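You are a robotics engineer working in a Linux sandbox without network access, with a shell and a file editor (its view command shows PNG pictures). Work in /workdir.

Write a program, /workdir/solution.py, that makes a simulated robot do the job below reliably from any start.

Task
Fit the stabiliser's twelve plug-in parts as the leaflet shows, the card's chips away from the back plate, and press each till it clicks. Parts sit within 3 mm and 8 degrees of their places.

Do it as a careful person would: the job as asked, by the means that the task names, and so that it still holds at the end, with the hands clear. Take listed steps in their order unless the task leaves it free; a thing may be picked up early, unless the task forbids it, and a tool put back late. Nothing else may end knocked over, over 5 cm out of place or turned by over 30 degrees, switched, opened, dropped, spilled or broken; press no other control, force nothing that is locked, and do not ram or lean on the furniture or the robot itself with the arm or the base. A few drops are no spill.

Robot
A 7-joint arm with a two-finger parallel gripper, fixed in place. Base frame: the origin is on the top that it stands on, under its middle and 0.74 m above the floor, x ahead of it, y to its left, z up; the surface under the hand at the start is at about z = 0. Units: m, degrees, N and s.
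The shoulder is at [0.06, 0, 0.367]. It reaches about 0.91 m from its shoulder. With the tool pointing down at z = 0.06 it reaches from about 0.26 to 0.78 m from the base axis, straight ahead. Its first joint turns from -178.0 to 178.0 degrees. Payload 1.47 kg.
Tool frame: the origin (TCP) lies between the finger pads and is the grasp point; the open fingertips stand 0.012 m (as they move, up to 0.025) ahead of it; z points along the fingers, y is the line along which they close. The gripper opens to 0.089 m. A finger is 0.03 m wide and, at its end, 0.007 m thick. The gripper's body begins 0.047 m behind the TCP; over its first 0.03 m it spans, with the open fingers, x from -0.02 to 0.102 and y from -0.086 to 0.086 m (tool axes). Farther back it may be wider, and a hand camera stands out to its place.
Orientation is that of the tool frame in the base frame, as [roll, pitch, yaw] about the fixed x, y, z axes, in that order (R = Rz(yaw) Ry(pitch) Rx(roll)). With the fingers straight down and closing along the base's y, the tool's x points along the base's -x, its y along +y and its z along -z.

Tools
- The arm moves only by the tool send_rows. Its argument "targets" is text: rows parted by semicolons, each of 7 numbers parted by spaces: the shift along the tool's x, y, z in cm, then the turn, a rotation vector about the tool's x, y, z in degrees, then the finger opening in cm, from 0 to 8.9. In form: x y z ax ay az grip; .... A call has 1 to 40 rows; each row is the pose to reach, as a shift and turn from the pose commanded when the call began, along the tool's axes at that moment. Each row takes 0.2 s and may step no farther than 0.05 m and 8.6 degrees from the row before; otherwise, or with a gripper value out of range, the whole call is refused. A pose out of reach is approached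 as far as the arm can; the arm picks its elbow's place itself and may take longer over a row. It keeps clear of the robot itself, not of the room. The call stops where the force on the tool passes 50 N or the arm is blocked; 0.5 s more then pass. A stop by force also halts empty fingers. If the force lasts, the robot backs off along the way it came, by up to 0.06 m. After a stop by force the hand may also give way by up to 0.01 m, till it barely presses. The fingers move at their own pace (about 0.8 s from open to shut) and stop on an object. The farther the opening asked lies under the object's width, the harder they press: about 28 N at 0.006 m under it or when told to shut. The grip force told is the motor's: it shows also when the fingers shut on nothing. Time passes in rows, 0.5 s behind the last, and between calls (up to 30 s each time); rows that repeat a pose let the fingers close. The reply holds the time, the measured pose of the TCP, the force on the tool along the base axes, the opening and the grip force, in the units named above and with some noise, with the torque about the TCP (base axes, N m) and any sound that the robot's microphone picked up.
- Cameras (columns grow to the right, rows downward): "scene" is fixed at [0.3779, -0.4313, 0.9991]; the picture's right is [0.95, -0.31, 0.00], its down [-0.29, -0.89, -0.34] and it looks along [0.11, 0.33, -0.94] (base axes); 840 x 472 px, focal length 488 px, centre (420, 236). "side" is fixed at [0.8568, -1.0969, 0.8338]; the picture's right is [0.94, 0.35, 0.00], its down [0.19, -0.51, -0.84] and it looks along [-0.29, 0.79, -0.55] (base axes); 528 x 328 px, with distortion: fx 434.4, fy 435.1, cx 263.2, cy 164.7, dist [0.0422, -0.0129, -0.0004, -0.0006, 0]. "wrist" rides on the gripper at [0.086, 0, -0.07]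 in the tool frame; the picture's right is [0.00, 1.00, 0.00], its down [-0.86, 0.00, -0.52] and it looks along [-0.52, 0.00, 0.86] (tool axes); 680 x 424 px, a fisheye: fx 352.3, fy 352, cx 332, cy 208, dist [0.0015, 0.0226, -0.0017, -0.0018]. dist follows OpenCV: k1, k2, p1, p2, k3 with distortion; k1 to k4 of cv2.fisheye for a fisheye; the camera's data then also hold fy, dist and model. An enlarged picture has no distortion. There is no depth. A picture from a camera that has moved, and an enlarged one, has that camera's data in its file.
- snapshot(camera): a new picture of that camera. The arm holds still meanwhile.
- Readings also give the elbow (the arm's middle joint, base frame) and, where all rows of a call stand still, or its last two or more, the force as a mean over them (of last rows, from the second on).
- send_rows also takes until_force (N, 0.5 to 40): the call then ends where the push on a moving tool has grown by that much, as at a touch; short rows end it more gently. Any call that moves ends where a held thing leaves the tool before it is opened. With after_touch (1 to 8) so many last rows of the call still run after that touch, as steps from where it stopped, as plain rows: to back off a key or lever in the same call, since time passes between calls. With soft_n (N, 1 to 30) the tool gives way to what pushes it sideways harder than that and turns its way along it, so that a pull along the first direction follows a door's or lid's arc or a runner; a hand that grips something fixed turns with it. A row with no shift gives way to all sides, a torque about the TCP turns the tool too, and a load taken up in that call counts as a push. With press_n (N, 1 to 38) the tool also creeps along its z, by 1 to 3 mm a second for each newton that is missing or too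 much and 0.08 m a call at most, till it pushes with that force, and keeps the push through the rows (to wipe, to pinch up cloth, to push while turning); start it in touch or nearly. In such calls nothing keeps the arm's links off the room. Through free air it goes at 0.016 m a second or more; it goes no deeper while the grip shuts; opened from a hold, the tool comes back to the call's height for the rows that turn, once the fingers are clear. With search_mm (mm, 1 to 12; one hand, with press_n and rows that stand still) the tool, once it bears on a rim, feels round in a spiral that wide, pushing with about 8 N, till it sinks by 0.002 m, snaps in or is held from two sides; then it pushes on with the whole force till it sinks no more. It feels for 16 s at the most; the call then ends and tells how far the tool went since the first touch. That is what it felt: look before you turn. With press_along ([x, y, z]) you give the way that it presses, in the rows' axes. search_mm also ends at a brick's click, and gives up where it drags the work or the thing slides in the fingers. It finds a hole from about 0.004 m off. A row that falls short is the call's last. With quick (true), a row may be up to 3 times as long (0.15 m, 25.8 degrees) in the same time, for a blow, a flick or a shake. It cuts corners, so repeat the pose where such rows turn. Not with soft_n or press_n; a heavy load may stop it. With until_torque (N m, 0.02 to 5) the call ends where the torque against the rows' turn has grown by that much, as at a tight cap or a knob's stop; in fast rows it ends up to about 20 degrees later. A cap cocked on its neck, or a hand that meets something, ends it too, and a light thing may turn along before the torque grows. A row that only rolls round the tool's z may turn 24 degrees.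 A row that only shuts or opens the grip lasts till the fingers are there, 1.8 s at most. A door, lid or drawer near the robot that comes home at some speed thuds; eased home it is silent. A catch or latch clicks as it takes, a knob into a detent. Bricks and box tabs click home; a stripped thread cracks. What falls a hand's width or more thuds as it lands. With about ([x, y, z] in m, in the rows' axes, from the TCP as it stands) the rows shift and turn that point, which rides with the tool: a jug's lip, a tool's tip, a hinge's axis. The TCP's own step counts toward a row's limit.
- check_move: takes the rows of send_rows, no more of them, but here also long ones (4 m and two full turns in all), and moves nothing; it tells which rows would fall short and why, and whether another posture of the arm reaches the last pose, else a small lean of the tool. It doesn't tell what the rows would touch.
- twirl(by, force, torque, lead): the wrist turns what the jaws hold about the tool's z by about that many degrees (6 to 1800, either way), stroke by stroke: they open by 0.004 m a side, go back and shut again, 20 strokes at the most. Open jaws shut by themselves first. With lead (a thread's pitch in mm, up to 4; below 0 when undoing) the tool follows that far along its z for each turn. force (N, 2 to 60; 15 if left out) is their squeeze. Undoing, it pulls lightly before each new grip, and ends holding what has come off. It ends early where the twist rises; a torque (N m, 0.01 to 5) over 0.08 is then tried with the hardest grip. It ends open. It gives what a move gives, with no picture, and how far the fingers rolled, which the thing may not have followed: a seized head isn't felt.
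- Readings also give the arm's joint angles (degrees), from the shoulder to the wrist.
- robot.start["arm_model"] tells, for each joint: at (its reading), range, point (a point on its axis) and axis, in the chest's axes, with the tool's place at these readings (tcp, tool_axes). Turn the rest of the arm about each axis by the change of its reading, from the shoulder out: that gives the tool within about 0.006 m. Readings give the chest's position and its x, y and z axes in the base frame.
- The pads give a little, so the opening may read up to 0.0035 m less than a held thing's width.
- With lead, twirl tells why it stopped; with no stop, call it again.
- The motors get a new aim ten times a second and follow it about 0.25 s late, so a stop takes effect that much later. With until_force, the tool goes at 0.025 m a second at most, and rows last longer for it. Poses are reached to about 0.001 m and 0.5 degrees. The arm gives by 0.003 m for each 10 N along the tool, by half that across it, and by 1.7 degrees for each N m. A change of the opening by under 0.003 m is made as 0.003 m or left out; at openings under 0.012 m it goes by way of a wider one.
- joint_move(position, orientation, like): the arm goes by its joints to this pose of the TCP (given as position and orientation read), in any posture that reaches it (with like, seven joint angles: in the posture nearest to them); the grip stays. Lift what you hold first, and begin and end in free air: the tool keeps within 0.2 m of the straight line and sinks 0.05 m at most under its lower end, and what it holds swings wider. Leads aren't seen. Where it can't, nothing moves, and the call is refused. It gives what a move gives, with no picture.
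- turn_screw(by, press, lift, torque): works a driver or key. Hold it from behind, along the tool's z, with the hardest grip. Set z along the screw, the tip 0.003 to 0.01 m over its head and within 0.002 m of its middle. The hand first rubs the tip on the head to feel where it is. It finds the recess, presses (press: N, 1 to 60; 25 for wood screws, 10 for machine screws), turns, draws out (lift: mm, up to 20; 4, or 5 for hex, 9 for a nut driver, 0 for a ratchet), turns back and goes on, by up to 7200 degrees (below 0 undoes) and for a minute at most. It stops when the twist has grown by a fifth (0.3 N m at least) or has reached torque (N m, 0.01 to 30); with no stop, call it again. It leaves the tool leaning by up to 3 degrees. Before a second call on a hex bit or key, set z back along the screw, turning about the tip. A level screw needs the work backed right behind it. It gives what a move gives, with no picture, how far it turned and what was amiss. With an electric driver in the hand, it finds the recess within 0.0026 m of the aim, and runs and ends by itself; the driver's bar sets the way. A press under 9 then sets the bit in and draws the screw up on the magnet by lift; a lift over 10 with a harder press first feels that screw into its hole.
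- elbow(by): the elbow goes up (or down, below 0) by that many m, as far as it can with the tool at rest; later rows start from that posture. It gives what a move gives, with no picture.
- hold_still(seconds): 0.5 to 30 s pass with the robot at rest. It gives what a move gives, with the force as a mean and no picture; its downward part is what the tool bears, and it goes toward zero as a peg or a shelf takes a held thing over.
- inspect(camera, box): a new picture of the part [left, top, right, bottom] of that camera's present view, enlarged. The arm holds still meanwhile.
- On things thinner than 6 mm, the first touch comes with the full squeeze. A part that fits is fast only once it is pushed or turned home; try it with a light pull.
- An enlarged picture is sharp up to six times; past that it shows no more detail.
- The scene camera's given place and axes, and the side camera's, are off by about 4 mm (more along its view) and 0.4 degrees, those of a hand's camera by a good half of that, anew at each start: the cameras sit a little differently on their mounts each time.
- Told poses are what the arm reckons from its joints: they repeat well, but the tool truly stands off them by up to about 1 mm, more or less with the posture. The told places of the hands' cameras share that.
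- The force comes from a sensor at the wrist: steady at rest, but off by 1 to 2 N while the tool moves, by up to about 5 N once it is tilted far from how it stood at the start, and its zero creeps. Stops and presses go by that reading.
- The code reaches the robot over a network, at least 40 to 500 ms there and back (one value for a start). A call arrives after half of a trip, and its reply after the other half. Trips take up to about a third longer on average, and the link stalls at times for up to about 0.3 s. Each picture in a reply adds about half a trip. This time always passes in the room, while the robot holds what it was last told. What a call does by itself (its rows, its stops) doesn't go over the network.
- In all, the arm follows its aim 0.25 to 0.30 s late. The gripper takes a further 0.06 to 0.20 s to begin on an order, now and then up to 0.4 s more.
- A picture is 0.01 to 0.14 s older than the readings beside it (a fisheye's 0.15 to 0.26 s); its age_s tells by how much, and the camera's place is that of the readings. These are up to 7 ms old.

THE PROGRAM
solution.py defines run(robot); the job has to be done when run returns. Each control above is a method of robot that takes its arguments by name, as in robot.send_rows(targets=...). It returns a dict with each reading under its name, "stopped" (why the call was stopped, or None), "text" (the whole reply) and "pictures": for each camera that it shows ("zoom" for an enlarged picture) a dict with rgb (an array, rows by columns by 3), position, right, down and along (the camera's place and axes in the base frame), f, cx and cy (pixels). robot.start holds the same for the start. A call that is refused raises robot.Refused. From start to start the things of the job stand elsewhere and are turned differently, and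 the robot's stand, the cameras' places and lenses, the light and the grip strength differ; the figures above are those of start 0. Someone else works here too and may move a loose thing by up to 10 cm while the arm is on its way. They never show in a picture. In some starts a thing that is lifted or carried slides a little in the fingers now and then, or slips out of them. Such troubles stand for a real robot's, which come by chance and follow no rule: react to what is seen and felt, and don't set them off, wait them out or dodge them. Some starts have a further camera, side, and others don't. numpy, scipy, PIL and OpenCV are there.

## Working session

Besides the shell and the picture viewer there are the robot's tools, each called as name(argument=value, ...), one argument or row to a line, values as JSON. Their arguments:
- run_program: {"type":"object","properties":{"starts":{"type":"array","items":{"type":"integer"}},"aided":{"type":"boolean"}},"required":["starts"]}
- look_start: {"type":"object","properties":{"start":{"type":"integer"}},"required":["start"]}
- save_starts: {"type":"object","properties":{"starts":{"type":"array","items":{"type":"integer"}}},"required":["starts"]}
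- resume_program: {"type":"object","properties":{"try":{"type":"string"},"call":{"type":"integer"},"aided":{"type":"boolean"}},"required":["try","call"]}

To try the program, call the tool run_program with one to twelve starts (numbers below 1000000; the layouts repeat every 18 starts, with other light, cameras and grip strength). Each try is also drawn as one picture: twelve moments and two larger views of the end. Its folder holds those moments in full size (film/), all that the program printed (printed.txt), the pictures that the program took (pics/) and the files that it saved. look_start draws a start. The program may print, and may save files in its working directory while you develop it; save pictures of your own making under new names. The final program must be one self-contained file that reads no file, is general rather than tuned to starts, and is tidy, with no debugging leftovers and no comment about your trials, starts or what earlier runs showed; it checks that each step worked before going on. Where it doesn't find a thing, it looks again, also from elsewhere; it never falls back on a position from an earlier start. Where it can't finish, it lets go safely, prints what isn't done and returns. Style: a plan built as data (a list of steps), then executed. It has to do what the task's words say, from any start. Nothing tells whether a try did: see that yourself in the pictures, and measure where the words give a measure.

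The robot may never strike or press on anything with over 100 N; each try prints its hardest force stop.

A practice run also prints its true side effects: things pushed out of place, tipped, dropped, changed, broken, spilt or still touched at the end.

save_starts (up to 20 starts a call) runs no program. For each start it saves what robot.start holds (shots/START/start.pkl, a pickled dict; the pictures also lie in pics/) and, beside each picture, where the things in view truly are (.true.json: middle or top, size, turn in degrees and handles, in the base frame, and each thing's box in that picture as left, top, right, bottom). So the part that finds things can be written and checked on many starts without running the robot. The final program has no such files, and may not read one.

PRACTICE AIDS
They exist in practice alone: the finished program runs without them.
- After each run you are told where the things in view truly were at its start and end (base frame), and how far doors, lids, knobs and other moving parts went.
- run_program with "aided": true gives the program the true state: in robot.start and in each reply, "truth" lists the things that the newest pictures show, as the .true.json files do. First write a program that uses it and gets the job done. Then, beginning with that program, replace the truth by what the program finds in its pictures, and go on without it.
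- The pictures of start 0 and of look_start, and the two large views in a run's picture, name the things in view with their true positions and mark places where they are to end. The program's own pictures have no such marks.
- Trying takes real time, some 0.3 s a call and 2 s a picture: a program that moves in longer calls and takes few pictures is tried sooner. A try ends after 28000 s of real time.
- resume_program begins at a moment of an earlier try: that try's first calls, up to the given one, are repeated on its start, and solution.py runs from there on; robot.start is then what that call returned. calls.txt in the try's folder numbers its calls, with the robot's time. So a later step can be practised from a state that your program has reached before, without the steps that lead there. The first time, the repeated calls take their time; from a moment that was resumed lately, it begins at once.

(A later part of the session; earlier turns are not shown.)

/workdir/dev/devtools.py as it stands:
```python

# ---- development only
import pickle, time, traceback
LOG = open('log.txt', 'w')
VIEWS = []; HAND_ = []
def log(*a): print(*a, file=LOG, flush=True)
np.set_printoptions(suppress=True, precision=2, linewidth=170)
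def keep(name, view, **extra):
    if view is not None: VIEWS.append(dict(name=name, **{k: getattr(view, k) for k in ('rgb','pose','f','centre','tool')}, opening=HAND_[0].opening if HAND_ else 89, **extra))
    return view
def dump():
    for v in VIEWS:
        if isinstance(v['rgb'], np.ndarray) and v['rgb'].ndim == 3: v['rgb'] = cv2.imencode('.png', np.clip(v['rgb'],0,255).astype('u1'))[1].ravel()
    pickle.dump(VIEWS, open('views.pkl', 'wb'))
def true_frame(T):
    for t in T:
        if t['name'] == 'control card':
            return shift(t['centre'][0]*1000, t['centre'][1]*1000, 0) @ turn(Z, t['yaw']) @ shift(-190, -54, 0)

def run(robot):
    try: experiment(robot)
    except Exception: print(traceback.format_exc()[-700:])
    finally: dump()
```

run_program(
  starts=[233,234,235,236,237,238,239,240,241,242,243,244],
)

```text
start 233: the program ran to its end; ended at 1121 s after 699 calls; force stops 0; side effects: none; picture: runs/050_start233/film.png
truly, at the start (base frame, m): blue relay middle [0.121, 0.415, 0.022], turned 168.0 degrees; orange relay middle [0.118, 0.351, 0.022], turned 48.0 degrees; black relay middle [0.206, 0.404, 0.022], turned 146.0 degrees; cartridge fuse middle [0.205, 0.29, 0.023], turned 0.0 degrees; cartridge fuse middle [0.135, 0.29, 0.023], turned 0.0 degrees; fuse cover middle [0.219, 0.188, 0.023], turned -24.0 degrees; control card middle [0.58, 0.376, 0.034], turned 0.0 degrees; green link block middle [0.491, 0.453, 0.018], turned 69.0 degrees; grey link block middle [0.584, 0.237, 0.018], turned 133.0 degrees; pilot lamp middle [0.66, 0.277, 0.019], turned -56.0 degrees; heat sink middle [0.551, 0.171, 0.016], turned -164.0 degrees; trimmer cap middle [0.664, 0.407, 0.019], turned -26.0 degrees; stabiliser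 leaflet middle [0.39, 0.58, 0.133], turned 0.0 degrees; stabiliser chassis middle [0.39, 0.322, 0.036], turned 0.0 degrees; stabiliser job board middle [0.39, 0.31, 0.011], turned 0.0 degrees
truly, at the end (base frame, m): blue relay middle [0.305, 0.326, 0.045], turned 0.0 degrees; orange relay middle [0.352, 0.326, 0.045], turned 0.0 degrees; black relay middle [0.399, 0.326, 0.045], turned 180.0 degrees; cartridge fuse middle [0.318, 0.275, 0.036], turned 180.0 degrees; cartridge fuse middle [0.318, 0.249, 0.036], turned 180.0 degrees; fuse cover middle [0.318, 0.262, 0.035], turned 90.0 degrees; control card middle [0.462, 0.329, 0.046], turned 0.0 degrees; green link block middle [0.385, 0.25, 0.035], turned 0.0 degrees; grey link block middle [0.432, 0.25, 0.035], turned 180.0 degrees; pilot lamp middle [0.382, 0.285, 0.036], turned 116.0 degrees; heat sink middle [0.432, 0.29, 0.036], turned 0.0 degrees; trimmer cap middle [0.48, 0.26, 0.041], turned 43.0 degrees
trimmer cap: it no longer lies where it was seen
All twelve parts are fitted.

start 234: the program ran to its end; ended at 1031 s after 643 calls; force stops 0; side effects: none; picture: runs/050_start234/film.png
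truly, at the start (base frame, m): blue relay middle [0.442, 0.187, 0.022], turned 33.0 degrees; orange relay middle [0.343, -0.02, 0.022], turned 61.0 degrees; black relay middle [0.486, 0.152, 0.022], turned 28.0 degrees; cartridge fuse middle [0.385, 0.025, 0.023], turned -45.0 degrees; cartridge fuse middle [0.336, 0.074, 0.023], turned -45.0 degrees; fuse cover middle [0.318, -0.09, 0.023], turned 93.0 degrees; control card middle [0.712, -0.179, 0.034], turned -45.0 degrees; green link block middle [0.645, -0.004, 0.018], turned -33.0 degrees; grey link block middle [0.683, -0.289, 0.018], turned -125.0 degrees; pilot lamp middle [0.565, -0.273, 0.019], turned -105.0 degrees; heat sink middle [0.511, -0.232, 0.016], turned 57.0 degrees; trimmer cap middle [0.771, -0.23, 0.019], turned 14.0 degrees; stabiliser chassis middle [0.539, -0.083, 0.036], turned -45.0 degrees; stabiliser job board middle [0.53, -0.092, 0.011], turned -45.0 degrees; stabiliser leaflet middle [0.721, 0.099, 0.133], turned -45.0 degrees
truly, at the end (base frame, m): blue relay middle [0.482, -0.021, 0.045], turned -45.0 degrees; orange relay middle [0.514, -0.054, 0.045], turned -45.0 degrees; black relay middle [0.548, -0.087, 0.045], turned 135.0 degrees; cartridge fuse middle [0.455, -0.066, 0.036], turned -45.0 degrees; cartridge fuse middle [0.436, -0.084, 0.036], turned -45.0 degrees; fuse cover middle [0.445, -0.075, 0.035], turned 135.0 degrees; control card middle [0.594, -0.129, 0.046], turned -45.0 degrees; green link block middle [0.484, -0.131, 0.035], turned -45.0 degrees; grey link block middle [0.518, -0.164, 0.035], turned 135.0 degrees; pilot lamp middle [0.507, -0.104, 0.036], turned 122.0 degrees; heat sink middle [0.546, -0.136, 0.036], turned 135.0 degrees; trimmer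 cap middle [0.559, -0.191, 0.041], turned 125.0 degrees
All twelve parts are fitted.

start 235: the program ran to its end; ended at 1160 s after 672 calls; force stops 0; side effects: none; picture: runs/050_start235/film.png
truly, at the start (base frame, m): blue relay middle [0.424, 0.12, 0.022], turned 22.0 degrees; orange relay middle [0.425, 0.046, 0.022], turned 20.0 degrees; black relay middle [0.65, -0.081, 0.022], turned 21.0 degrees; cartridge fuse middle [0.385, -0.046, 0.023], turned -45.0 degrees; cartridge fuse middle [0.336, 0.004, 0.023], turned -45.0 degrees; fuse cover middle [0.32, -0.066, 0.023], turned 33.0 degrees; control card middle [0.712, -0.25, 0.034], turned -45.0 degrees; green link block middle [0.75, -0.237, 0.018], turned -166.0 degrees; grey link block middle [0.488, -0.316, 0.018], turned -64.0 degrees; pilot lamp middle [0.675, -0.371, 0.019], turned -144.0 degrees; heat sink middle [0.778, -0.302, 0.016], turned -173.0 degrees; trimmer cap middle [0.725, -0.31, 0.019], turned 69.0 degrees; stabiliser leaflet middle [0.721, 0.028, 0.133], turned -45.0 degrees; stabiliser chassis middle [0.539, -0.154, 0.036], turned -45.0 degrees; stabiliser job board middle [0.53, -0.163, 0.011], turned -45.0 degrees
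truly, at the end (base frame, m): blue relay middle [0.482, -0.091, 0.045], turned -45.0 degrees; orange relay middle [0.515, -0.124, 0.045], turned -45.0 degrees; black relay middle [0.548, -0.157, 0.045], turned -45.0 degrees; cartridge fuse middle [0.455, -0.137, 0.036], turned -45.0 degrees; cartridge fuse middle [0.436, -0.155, 0.036], turned -45.0 degrees; fuse cover middle [0.446, -0.146, 0.035], turned 45.0 degrees; control card middle [0.595, -0.2, 0.046], turned -45.0 degrees; green link block middle [0.485, -0.202, 0.035], turned 135.0 degrees; grey link block middle [0.518, -0.235, 0.035], turned 135.0 degrees; pilot lamp middle [0.507, -0.175, 0.036], turned -21.0 degrees; heat sink middle [0.546, -0.206, 0.036], turned 135.0 degrees; trimmer cap middle [0.559, -0.262, 0.041], turned -84.0 degrees
trimmer cap: it no longer lies where it was seen
All twelve parts are fitted.

start 236: the program ran to its end; ended at 1113 s after 593 calls; force stops 0; side effects: none; picture: runs/050_start236/film.png
truly, at the start (base frame, m): blue relay middle [0.302, 0.194, 0.022], turned -152.0 degrees; orange relay middle [0.1, 0.424, 0.022], turned 120.0 degrees; black relay middle [0.213, 0.398, 0.022], turned 171.0 degrees; cartridge fuse middle [0.205, 0.29, 0.023], turned 0.0 degrees; cartridge fuse middle [0.135, 0.29, 0.023], turned 0.0 degrees; fuse cover middle [0.168, 0.232, 0.023], turned 168.0 degrees; control card middle [0.58, 0.376, 0.034], turned 0.0 degrees; green link block middle [0.6, 0.302, 0.018], turned -71.0 degrees; grey link block middle [0.556, 0.164, 0.018], turned -160.0 degrees; pilot lamp middle [0.621, 0.256, 0.019], turned 67.0 degrees; heat sink middle [0.584, 0.197, 0.016], turned -9.0 degrees; trimmer cap middle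 [0.679, 0.261, 0.019], turned -149.0 degrees
truly, at the end (base frame, m): blue relay middle [0.305, 0.326, 0.045], turned 180.0 degrees; orange relay middle [0.352, 0.327, 0.045], turned 0.0 degrees; black relay middle [0.399, 0.325, 0.046], turned 180.0 degrees; cartridge fuse middle [0.318, 0.275, 0.036], turned 180.0 degrees; cartridge fuse middle [0.318, 0.249, 0.037], turned 180.0 degrees; fuse cover middle [0.318, 0.262, 0.035], turned -90.0 degrees; control card middle [0.462, 0.329, 0.046], turned 0.0 degrees; green link block middle [0.385, 0.25, 0.035], turned 180.0 degrees; grey link block middle [0.432, 0.25, 0.035], turned -180.0 degrees; pilot lamp middle [0.382, 0.285, 0.036], turned -99.0 degrees; heat sink middle [0.432, 0.29, 0.036], turned 0.0 degrees; trimmer cap middle [0.48, 0.26, 0.041], turned 107.0 degrees
All twelve parts are fitted.

start 237: the program ran to its end; ended at 1090 s after 620 calls; force stops 0; side effects: none; picture: runs/050_start237/film.png
truly, at the start (base frame, m): blue relay middle [0.272, 0.199, 0.022], turned 9.0 degrees; orange relay middle [0.215, 0.301, 0.022], turned 78.0 degrees; black relay middle [0.46, 0.408, 0.022], turned 86.0 degrees; cartridge fuse middle [0.255, 0.24, 0.023], turned 0.0 degrees; cartridge fuse middle [0.185, 0.24, 0.023], turned 0.0 degrees; fuse cover middle [0.231, 0.135, 0.023], turned -64.0 degrees; control card middle [0.63, 0.326, 0.034], turned 0.0 degrees; green link block middle [0.592, 0.379, 0.018], turned 58.0 degrees; grey link block middle [0.695, 0.328, 0.018], turned -47.0 degrees; pilot lamp middle [0.64, 0.174, 0.019], turned -126.0 degrees; heat sink middle [0.632, 0.115, 0.016], turned 152.0 degrees; trimmer cap middle [0.665, 0.375, 0.019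], turned 114.0 degrees; stabiliser leaflet middle [0.443, 0.531, 0.133], turned 0.0 degrees; stabiliser chassis middle [0.44, 0.272, 0.036], turned 0.0 degrees
truly, at the end (base frame, m): blue relay middle [0.355, 0.276, 0.045], turned -179.0 degrees; orange relay middle [0.402, 0.276, 0.045], turned 180.0 degrees; black relay middle [0.449, 0.276, 0.045], turned -180.0 degrees; cartridge fuse middle [0.369, 0.199, 0.036], turned 0.0 degrees; cartridge fuse middle [0.368, 0.225, 0.037], turned 0.0 degrees; fuse cover middle [0.368, 0.212, 0.035], turned -90.0 degrees; control card middle [0.512, 0.279, 0.046], turned 0.0 degrees; green link block middle [0.435, 0.2, 0.035], turned 180.0 degrees; grey link block middle [0.482, 0.2, 0.035], turned 180.0 degrees; pilot lamp middle [0.432, 0.235, 0.036], turned -122.0 degrees; heat sink middle [0.482, 0.24, 0.036], turned -180.0 degrees; trimmer cap middle [0.53, 0.21, 0.041], turned -18.0 degrees
All twelve parts are fitted.

start 238: the program ran to its end; ended at 1100 s after 677 calls; force stops 0; side effects: none; picture: runs/050_start238/film.png
truly, at the start (base frame, m): blue relay middle [0.408, 0.151, 0.022], turned 51.0 degrees; orange relay middle [0.25, 0.27, 0.022], turned 102.0 degrees; black relay middle [0.339, 0.343, 0.022], turned 76.0 degrees; cartridge fuse middle [0.305, 0.24, 0.023], turned 0.0 degrees; cartridge fuse middle [0.235, 0.24, 0.023], turned 0.0 degrees; fuse cover middle [0.3, 0.168, 0.023], turned 0.0 degrees; control card middle [0.68, 0.326, 0.034], turned 0.0 degrees; green link block middle [0.571, 0.395, 0.018], turned -20.0 degrees; grey link block middle [0.769, 0.367, 0.018], turned 91.0 degrees; pilot lamp middle [0.638, 0.082, 0.008], turned -124.0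 degrees; heat sink middle [0.585, 0.145, 0.016], turned 11.0 degrees; trimmer cap middle [0.721, 0.288, 0.019], turned 140.0 degrees; stabiliser job board middle [0.49, 0.26, 0.011], turned 0.0 degrees; stabiliser chassis middle [0.49, 0.272, 0.036], turned 0.0 degrees
truly, at the end (base frame, m): blue relay middle [0.405, 0.276, 0.045], turned -180.0 degrees; orange relay middle [0.452, 0.276, 0.046], turned -179.0 degrees; black relay middle [0.499, 0.276, 0.045], turned 0.0 degrees; cartridge fuse middle [0.418, 0.225, 0.036], turned 0.0 degrees; cartridge fuse middle [0.419, 0.199, 0.036], turned 0.0 degrees; fuse cover middle [0.418, 0.212, 0.035], turned 90.0 degrees; control card middle [0.562, 0.279, 0.046], turned 0.0 degrees; green link block middle [0.485, 0.2, 0.035], turned -180.0 degrees; grey link block middle [0.532, 0.2, 0.035], turned -180.0 degrees; pilot lamp middle [0.482, 0.235, 0.036], turned 124.0 degrees; heat sink middle [0.532, 0.24, 0.036], turned 0.0 degrees; trimmer cap middle [0.58, 0.21, 0.041], turned -99.0 degrees
black relay: the fingers did not close on it
All twelve parts are fitted.

start 239: the program ran to its end; ended at 1148 s after 670 calls; force stops 0; side effects: none; picture: runs/050_start239/film.png
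truly, at the start (base frame, m): blue relay middle [0.246, 0.366, 0.022], turned 41.0 degrees; orange relay middle [0.26, 0.301, 0.022], turned 145.0 degrees; black relay middle [0.326, 0.356, 0.022], turned 85.0 degrees; cartridge fuse middle [0.305, 0.24, 0.023], turned 0.0 degrees; cartridge fuse middle [0.235, 0.24, 0.023], turned 0.0 degrees; fuse cover middle [0.275, 0.15, 0.023], turned -93.0 degrees; control card middle [0.68, 0.326, 0.034], turned 0.0 degrees; green link block middle [0.7, 0.377, 0.018], turned -158.0 degrees; grey link block middle [0.508, 0.152, 0.018], turned 72.0 degrees; pilot lamp middle [0.568, 0.125, 0.019], turned 26.0 degrees; heat sink middle [0.617, 0.147, 0.016], turned -163.0 degrees; trimmer cap middle [0.726, 0.294, 0.019], turned -76.0 degrees; stabiliser chassis middle [0.49, 0.272, 0.036], turned 0.0 degrees; stabiliser job board middle [0.49, 0.26, 0.011], turned 0.0 degrees
truly, at the end (base frame, m): blue relay middle [0.405, 0.276, 0.045], turned 0.0 degrees; orange relay middle [0.452, 0.276, 0.045], turned -180.0 degrees; black relay middle [0.499, 0.276, 0.045], turned 0.0 degrees; cartridge fuse middle [0.418, 0.199, 0.036], turned -180.0 degrees; cartridge fuse middle [0.419, 0.225, 0.036], turned 0.0 degrees; fuse cover middle [0.418, 0.212, 0.035], turned 0.0 degrees; control card middle [0.562, 0.279, 0.046], turned 0.0 degrees; green link block middle [0.485, 0.2, 0.035], turned -180.0 degrees; grey link block middle [0.532, 0.2, 0.035], turned -180.0 degrees; pilot lamp middle [0.482, 0.235, 0.036], turned 131.0 degrees; heat sink middle [0.532, 0.24, 0.036], turned 180.0 degrees; trimmer cap middle [0.58, 0.21, 0.041], turned -126.0 degrees
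black relay: it no longer lies where it was seen
All twelve parts are fitted.

start 240: the program ran to its end; ended at 1236 s after 698 calls; force stops 0; side effects: none; picture: runs/050_start240/film.png
truly, at the start (base frame, m): blue relay middle [0.503, -0.146, 0.022], turned -151.0 degrees; orange relay middle [0.742, -0.111, 0.022], turned 88.0 degrees; black relay middle [0.72, -0.274, 0.022], turned 84.0 degrees; cartridge fuse middle [0.695, -0.24, 0.023], turned -180.0 degrees; cartridge fuse middle [0.765, -0.24, 0.023], turned -180.0 degrees; fuse cover middle [0.663, -0.112, 0.023], turned -50.0 degrees; control card middle [0.32, -0.326, 0.034], turned 180.0 degrees; green link block middle [0.668, -0.274, 0.018], turned -134.0 degrees; grey link block middle [0.233, -0.369, 0.018], turned -107.0 degrees; pilot lamp middle [0.448, -0.146, 0.019], turned -96.0 degrees; heat sink middle [0.285, -0.384, 0.016], turned -156.0 degrees; trimmer cap middle [0.37, -0.111, 0.019], turned -16.0 degrees; stabiliser job board middle [0.51, -0.26, 0.011], turned 180.0 degrees; stabiliser chassis middle [0.51, -0.272, 0.036], turned 180.0 degrees
truly, at the end (base frame, m): blue relay middle [0.595, -0.277, 0.045], turned 179.0 degrees; orange relay middle [0.548, -0.276, 0.045], turned 180.0 degrees; black relay middle [0.501, -0.276, 0.045], turned 0.0 degrees; cartridge fuse middle [0.582, -0.225, 0.036], turned 0.0 degrees; cartridge fuse middle [0.583, -0.199, 0.037], turned 180.0 degrees; fuse cover middle [0.582, -0.212, 0.035], turned 90.0 degrees; control card middle [0.438, -0.279, 0.046], turned -180.0 degrees; green link block middle [0.515, -0.2, 0.035], turned 0.0 degrees; grey link block middle [0.468, -0.2, 0.035], turned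 0.0 degrees; pilot lamp middle [0.518, -0.235, 0.036], turned 77.0 degrees; heat sink middle [0.468, -0.24, 0.036], turned 0.0 degrees; trimmer cap middle [0.42, -0.21, 0.041], turned -123.0 degrees
All twelve parts are fitted.

start 241: the program ran to its end; ended at 1320 s after 706 calls; force stops 0; side effects: none; picture: runs/050_start241/film.png
truly, at the start (base frame, m): blue relay middle [0.53, 0.408, 0.022], turned -63.0 degrees; orange relay middle [0.725, 0.338, 0.022], turned -164.0 degrees; black relay middle [0.625, 0.309, 0.022], turned -56.0 degrees; cartridge fuse middle [0.59, 0.392, 0.023], turned -135.0 degrees; cartridge fuse middle [0.64, 0.442, 0.023], turned -135.0 degrees; fuse cover middle [0.437, 0.42, 0.023], turned 146.0 degrees; control card middle [0.386, 0.066, 0.034], turned -135.0 degrees; green link block middle [0.385, 0.131, 0.018], turned -60.0 degrees; grey link block middle [0.248, 0.168, 0.018], turned 175.0 degrees; pilot lamp middle [0.295, 0.263, 0.019], turned -56.0 degrees; heat sink middle [0.334, -0.015, 0.016], turned -163.0 degrees; trimmer cap middle [0.233, 0.217, 0.019], turned -119.0 degrees
truly, at the end (base frame, m): blue relay middle [0.546, 0.296, 0.045], turned -135.0 degrees; orange relay middle [0.512, 0.263, 0.045], turned -135.0 degrees; black relay middle [0.479, 0.23, 0.045], turned -135.0 degrees; cartridge fuse middle [0.482, 0.342, 0.036], turned 45.0 degrees; cartridge fuse middle [0.501, 0.324, 0.036], turned 45.0 degrees; fuse cover middle [0.491, 0.332, 0.035], turned -135.0 degrees; control card middle [0.437, 0.183, 0.046], turned -135.0 degrees; green link block middle [0.435, 0.294, 0.035], turned -135.0 degrees; grey link block middle [0.402, 0.26, 0.035], turned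 -135.0 degrees; pilot lamp middle [0.462, 0.271, 0.036], turned -30.0 degrees; heat sink middle [0.43, 0.232, 0.036], turned -135.0 degrees; trimmer cap middle [0.375, 0.219, 0.041], turned -132.0 degrees
blue relay: it slipped out of the fingers
All twelve parts are fitted.

start 242: the program ran to its end; ended at 1222 s after 583 calls; force stops 0; side effects: none; picture: runs/050_start242/film.png
truly, at the start (base frame, m): blue relay middle [0.342, 0.13, 0.022], turned 142.0 degrees; orange relay middle [0.211, 0.315, 0.03], turned 0.0 degrees; black relay middle [0.339, 0.292, 0.022], turned 145.0 degrees; cartridge fuse middle [0.305, 0.24, 0.023], turned 0.0 degrees; cartridge fuse middle [0.235, 0.24, 0.023], turned 0.0 degrees; fuse cover middle [0.274, 0.16, 0.023], turned -46.0 degrees; control card middle [0.68, 0.326, 0.034], turned 0.0 degrees; green link block middle [0.703, 0.4, 0.018], turned -12.0 degrees; grey link block middle [0.592, 0.135, 0.018], turned 123.0 degrees; pilot lamp middle [0.658, 0.091, 0.013], turned -96.0 degrees; heat sink middle [0.484, 0.143, 0.016], turned 118.0 degrees; trimmer cap middle [0.74, 0.334, 0.019], turned 68.0 degrees; stabiliser chassis middle [0.49, 0.272, 0.036], turned 0.0 degrees; stabiliser job board middle [0.49, 0.26, 0.011], turned 0.0 degrees; stabiliser leaflet middle [0.487, 0.527, 0.133], turned 0.0 degrees
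truly, at the end (base frame, m): blue relay middle [0.405, 0.276, 0.045], turned 180.0 degrees; orange relay middle [0.452, 0.276, 0.045], turned -180.0 degrees; black relay middle [0.499, 0.276, 0.045], turned 180.0 degrees; cartridge fuse middle [0.417, 0.225, 0.036], turned 180.0 degrees; cartridge fuse middle [0.418, 0.199, 0.036], turned 0.0 degrees; fuse cover middle [0.418, 0.212, 0.035], turned 0.0 degrees; control card middle [0.562, 0.279, 0.046], turned 0.0 degrees; green link block middle [0.485, 0.2, 0.035], turned 180.0 degrees; grey link block middle [0.532, 0.2, 0.035], turned -180.0 degrees; pilot lamp middle [0.482, 0.235, 0.036], turned 71.0 degrees; heat sink middle [0.532, 0.24, 0.036], turned -180.0 degrees; trimmer cap middle [0.58, 0.21, 0.041], turned 63.0 degrees
All twelve parts are fitted.

start 243: the program ran to its end; ended at 1302 s after 732 calls; force stops 0; side effects: none; picture: runs/050_start243/film.png
truly, at the start (base frame, m): blue relay middle [0.272, 0.144, 0.022], turned 166.0 degrees; orange relay middle [0.25, 0.329, 0.022], turned -175.0 degrees; black relay middle [0.311, 0.369, 0.018], turned 90.0 degrees; cartridge fuse middle [0.305, 0.19, 0.023], turned 0.0 degrees; cartridge fuse middle [0.235, 0.19, 0.023], turned 0.0 degrees; fuse cover middle [0.384, 0.08, 0.023], turned 172.0 degrees; control card middle [0.68, 0.276, 0.034], turned 0.0 degrees; green link block middle [0.67, 0.31, 0.018], turned -43.0 degrees; grey link block middle [0.734, 0.339, 0.018], turned -118.0 degrees; pilot lamp middle [0.626, 0.074, 0.019], turned -140.0 degrees; heat sink middle [0.769, 0.285, 0.016], turned -59.0 degrees; trimmer cap middle [0.757, 0.197, 0.019], turned 141.0 degrees; stabiliser leaflet middle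 [0.49, 0.48, 0.133], turned 0.0 degrees; stabiliser chassis middle [0.49, 0.222, 0.036], turned 0.0 degrees; stabiliser job board middle [0.49, 0.21, 0.011], turned 0.0 degrees
truly, at the end (base frame, m): blue relay middle [0.405, 0.226, 0.045], turned 0.0 degrees; orange relay middle [0.452, 0.226, 0.045], turned 0.0 degrees; black relay middle [0.499, 0.227, 0.045], turned 0.0 degrees; cartridge fuse middle [0.419, 0.175, 0.036], turned 0.0 degrees; cartridge fuse middle [0.418, 0.149, 0.036], turned 180.0 degrees; fuse cover middle [0.418, 0.162, 0.035], turned 180.0 degrees; control card middle [0.562, 0.229, 0.046], turned 0.0 degrees; green link block middle [0.485, 0.15, 0.035], turned 0.0 degrees; grey link block middle [0.532, 0.15, 0.035], turned 0.0 degrees; pilot lamp middle [0.482, 0.185, 0.036], turned 132.0 degrees; heat sink middle [0.532, 0.19, 0.036], turned -180.0 degrees; trimmer cap middle [0.58, 0.16, 0.041], turned 11.0 degrees
heat sink: it slipped out of the fingers
All twelve parts are fitted.

start 244: the program ran to its end; ended at 1356 s after 793 calls; force stops 0; side effects: none; picture: runs/050_start244/film.png
truly, at the start (base frame, m): blue relay middle [0.286, 0.239, 0.022], turned 50.0 degrees; orange relay middle [0.169, 0.448, 0.022], turned 21.0 degrees; black relay middle [0.419, 0.449, 0.022], turned 73.0 degrees; cartridge fuse middle [0.255, 0.29, 0.023], turned 0.0 degrees; cartridge fuse middle [0.185, 0.29, 0.023], turned 0.0 degrees; fuse cover middle [0.262, 0.172, 0.023], turned -173.0 degrees; control card middle [0.63, 0.376, 0.034], turned 0.0 degrees; green link block middle [0.495, 0.444, 0.018], turned 104.0 degrees; grey link block middle [0.67, 0.43, 0.018], turned -171.0 degrees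; pilot lamp middle [0.727, 0.242, 0.019], turned -126.0 degrees; heat sink middle [0.59, 0.227, 0.016], turned 167.0 degrees; trimmer cap middle [0.649, 0.232, 0.019], turned -86.0 degrees; stabiliser chassis middle [0.44, 0.322, 0.036], turned 0.0 degrees; stabiliser job board middle [0.44, 0.31, 0.011], turned 0.0 degrees; stabiliser leaflet middle [0.44, 0.58, 0.133], turned 0.0 degrees
truly, at the end (base frame, m): blue relay middle [0.355, 0.325, 0.046], turned 1.0 degrees; orange relay middle [0.402, 0.325, 0.045], turned 180.0 degrees; black relay middle [0.449, 0.325, 0.045], turned -179.0 degrees; cartridge fuse middle [0.368, 0.275, 0.037], turned 0.0 degrees; cartridge fuse middle [0.368, 0.249, 0.037], turned 0.0 degrees; fuse cover middle [0.368, 0.262, 0.035], turned -90.0 degrees; control card middle [0.512, 0.328, 0.046], turned 0.0 degrees; green link block middle [0.435, 0.25, 0.035], turned -180.0 degrees; grey link block middle [0.482, 0.25, 0.035], turned -180.0 degrees; pilot lamp middle [0.432, 0.285, 0.036], turned 96.0 degrees; heat sink middle [0.482, 0.29, 0.036], turned 0.0 degrees; trimmer cap middle [0.53, 0.26, 0.041], turned -142.0 degrees
orange relay: it slipped out of the fingers
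black relay: it slipped out of the fingers
heat sink: it slipped out of the fingers
All twelve parts are fitted.
```

```bash
cd /workdir && cat dev/build.sh && dev/build.sh && wc -l solution.py && ls runs | tail -15 && for f in runs/050*/mem.txt; do tail -1 $f; done; free -m
```

```text
#!/bin/bash
cd /workdir
if [ -n "$1" ]; then cat $(ls src/*.py | grep -v 99_) dev/devtools.py "$@" > solution.py; else cat src/*.py > solution.py; fi
python3 -c "import ast;ast.parse(open('solution.py').read())"
2220 solution.py
049_start224
049_start225
049_start227
050_start233
050_start234
050_start235
050_start236
050_start237
050_start238
050_start239
050_start240
050_start241
050_start242
050_start243
050_start244
697 missing 201 (201, 201)
641 missing 262 (262, 262)
670 missing 251 (251, 251)
590 missing 252 (252, 252)
618 missing 257 (257, 257)
675 missing 208 (208, 208)
668 missing 252 (252, 252)
696 missing 210 (210, 210)
704 missing 207 (207, 207)
581 missing 192 (192, 192)
730 missing 255 (255, 255)
791 missing 208 (208, 208)
               total        used        free      shared  buff/cache   available
Mem:            3984         428        3291          13         526        3556
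Swap:              0           0           0
```

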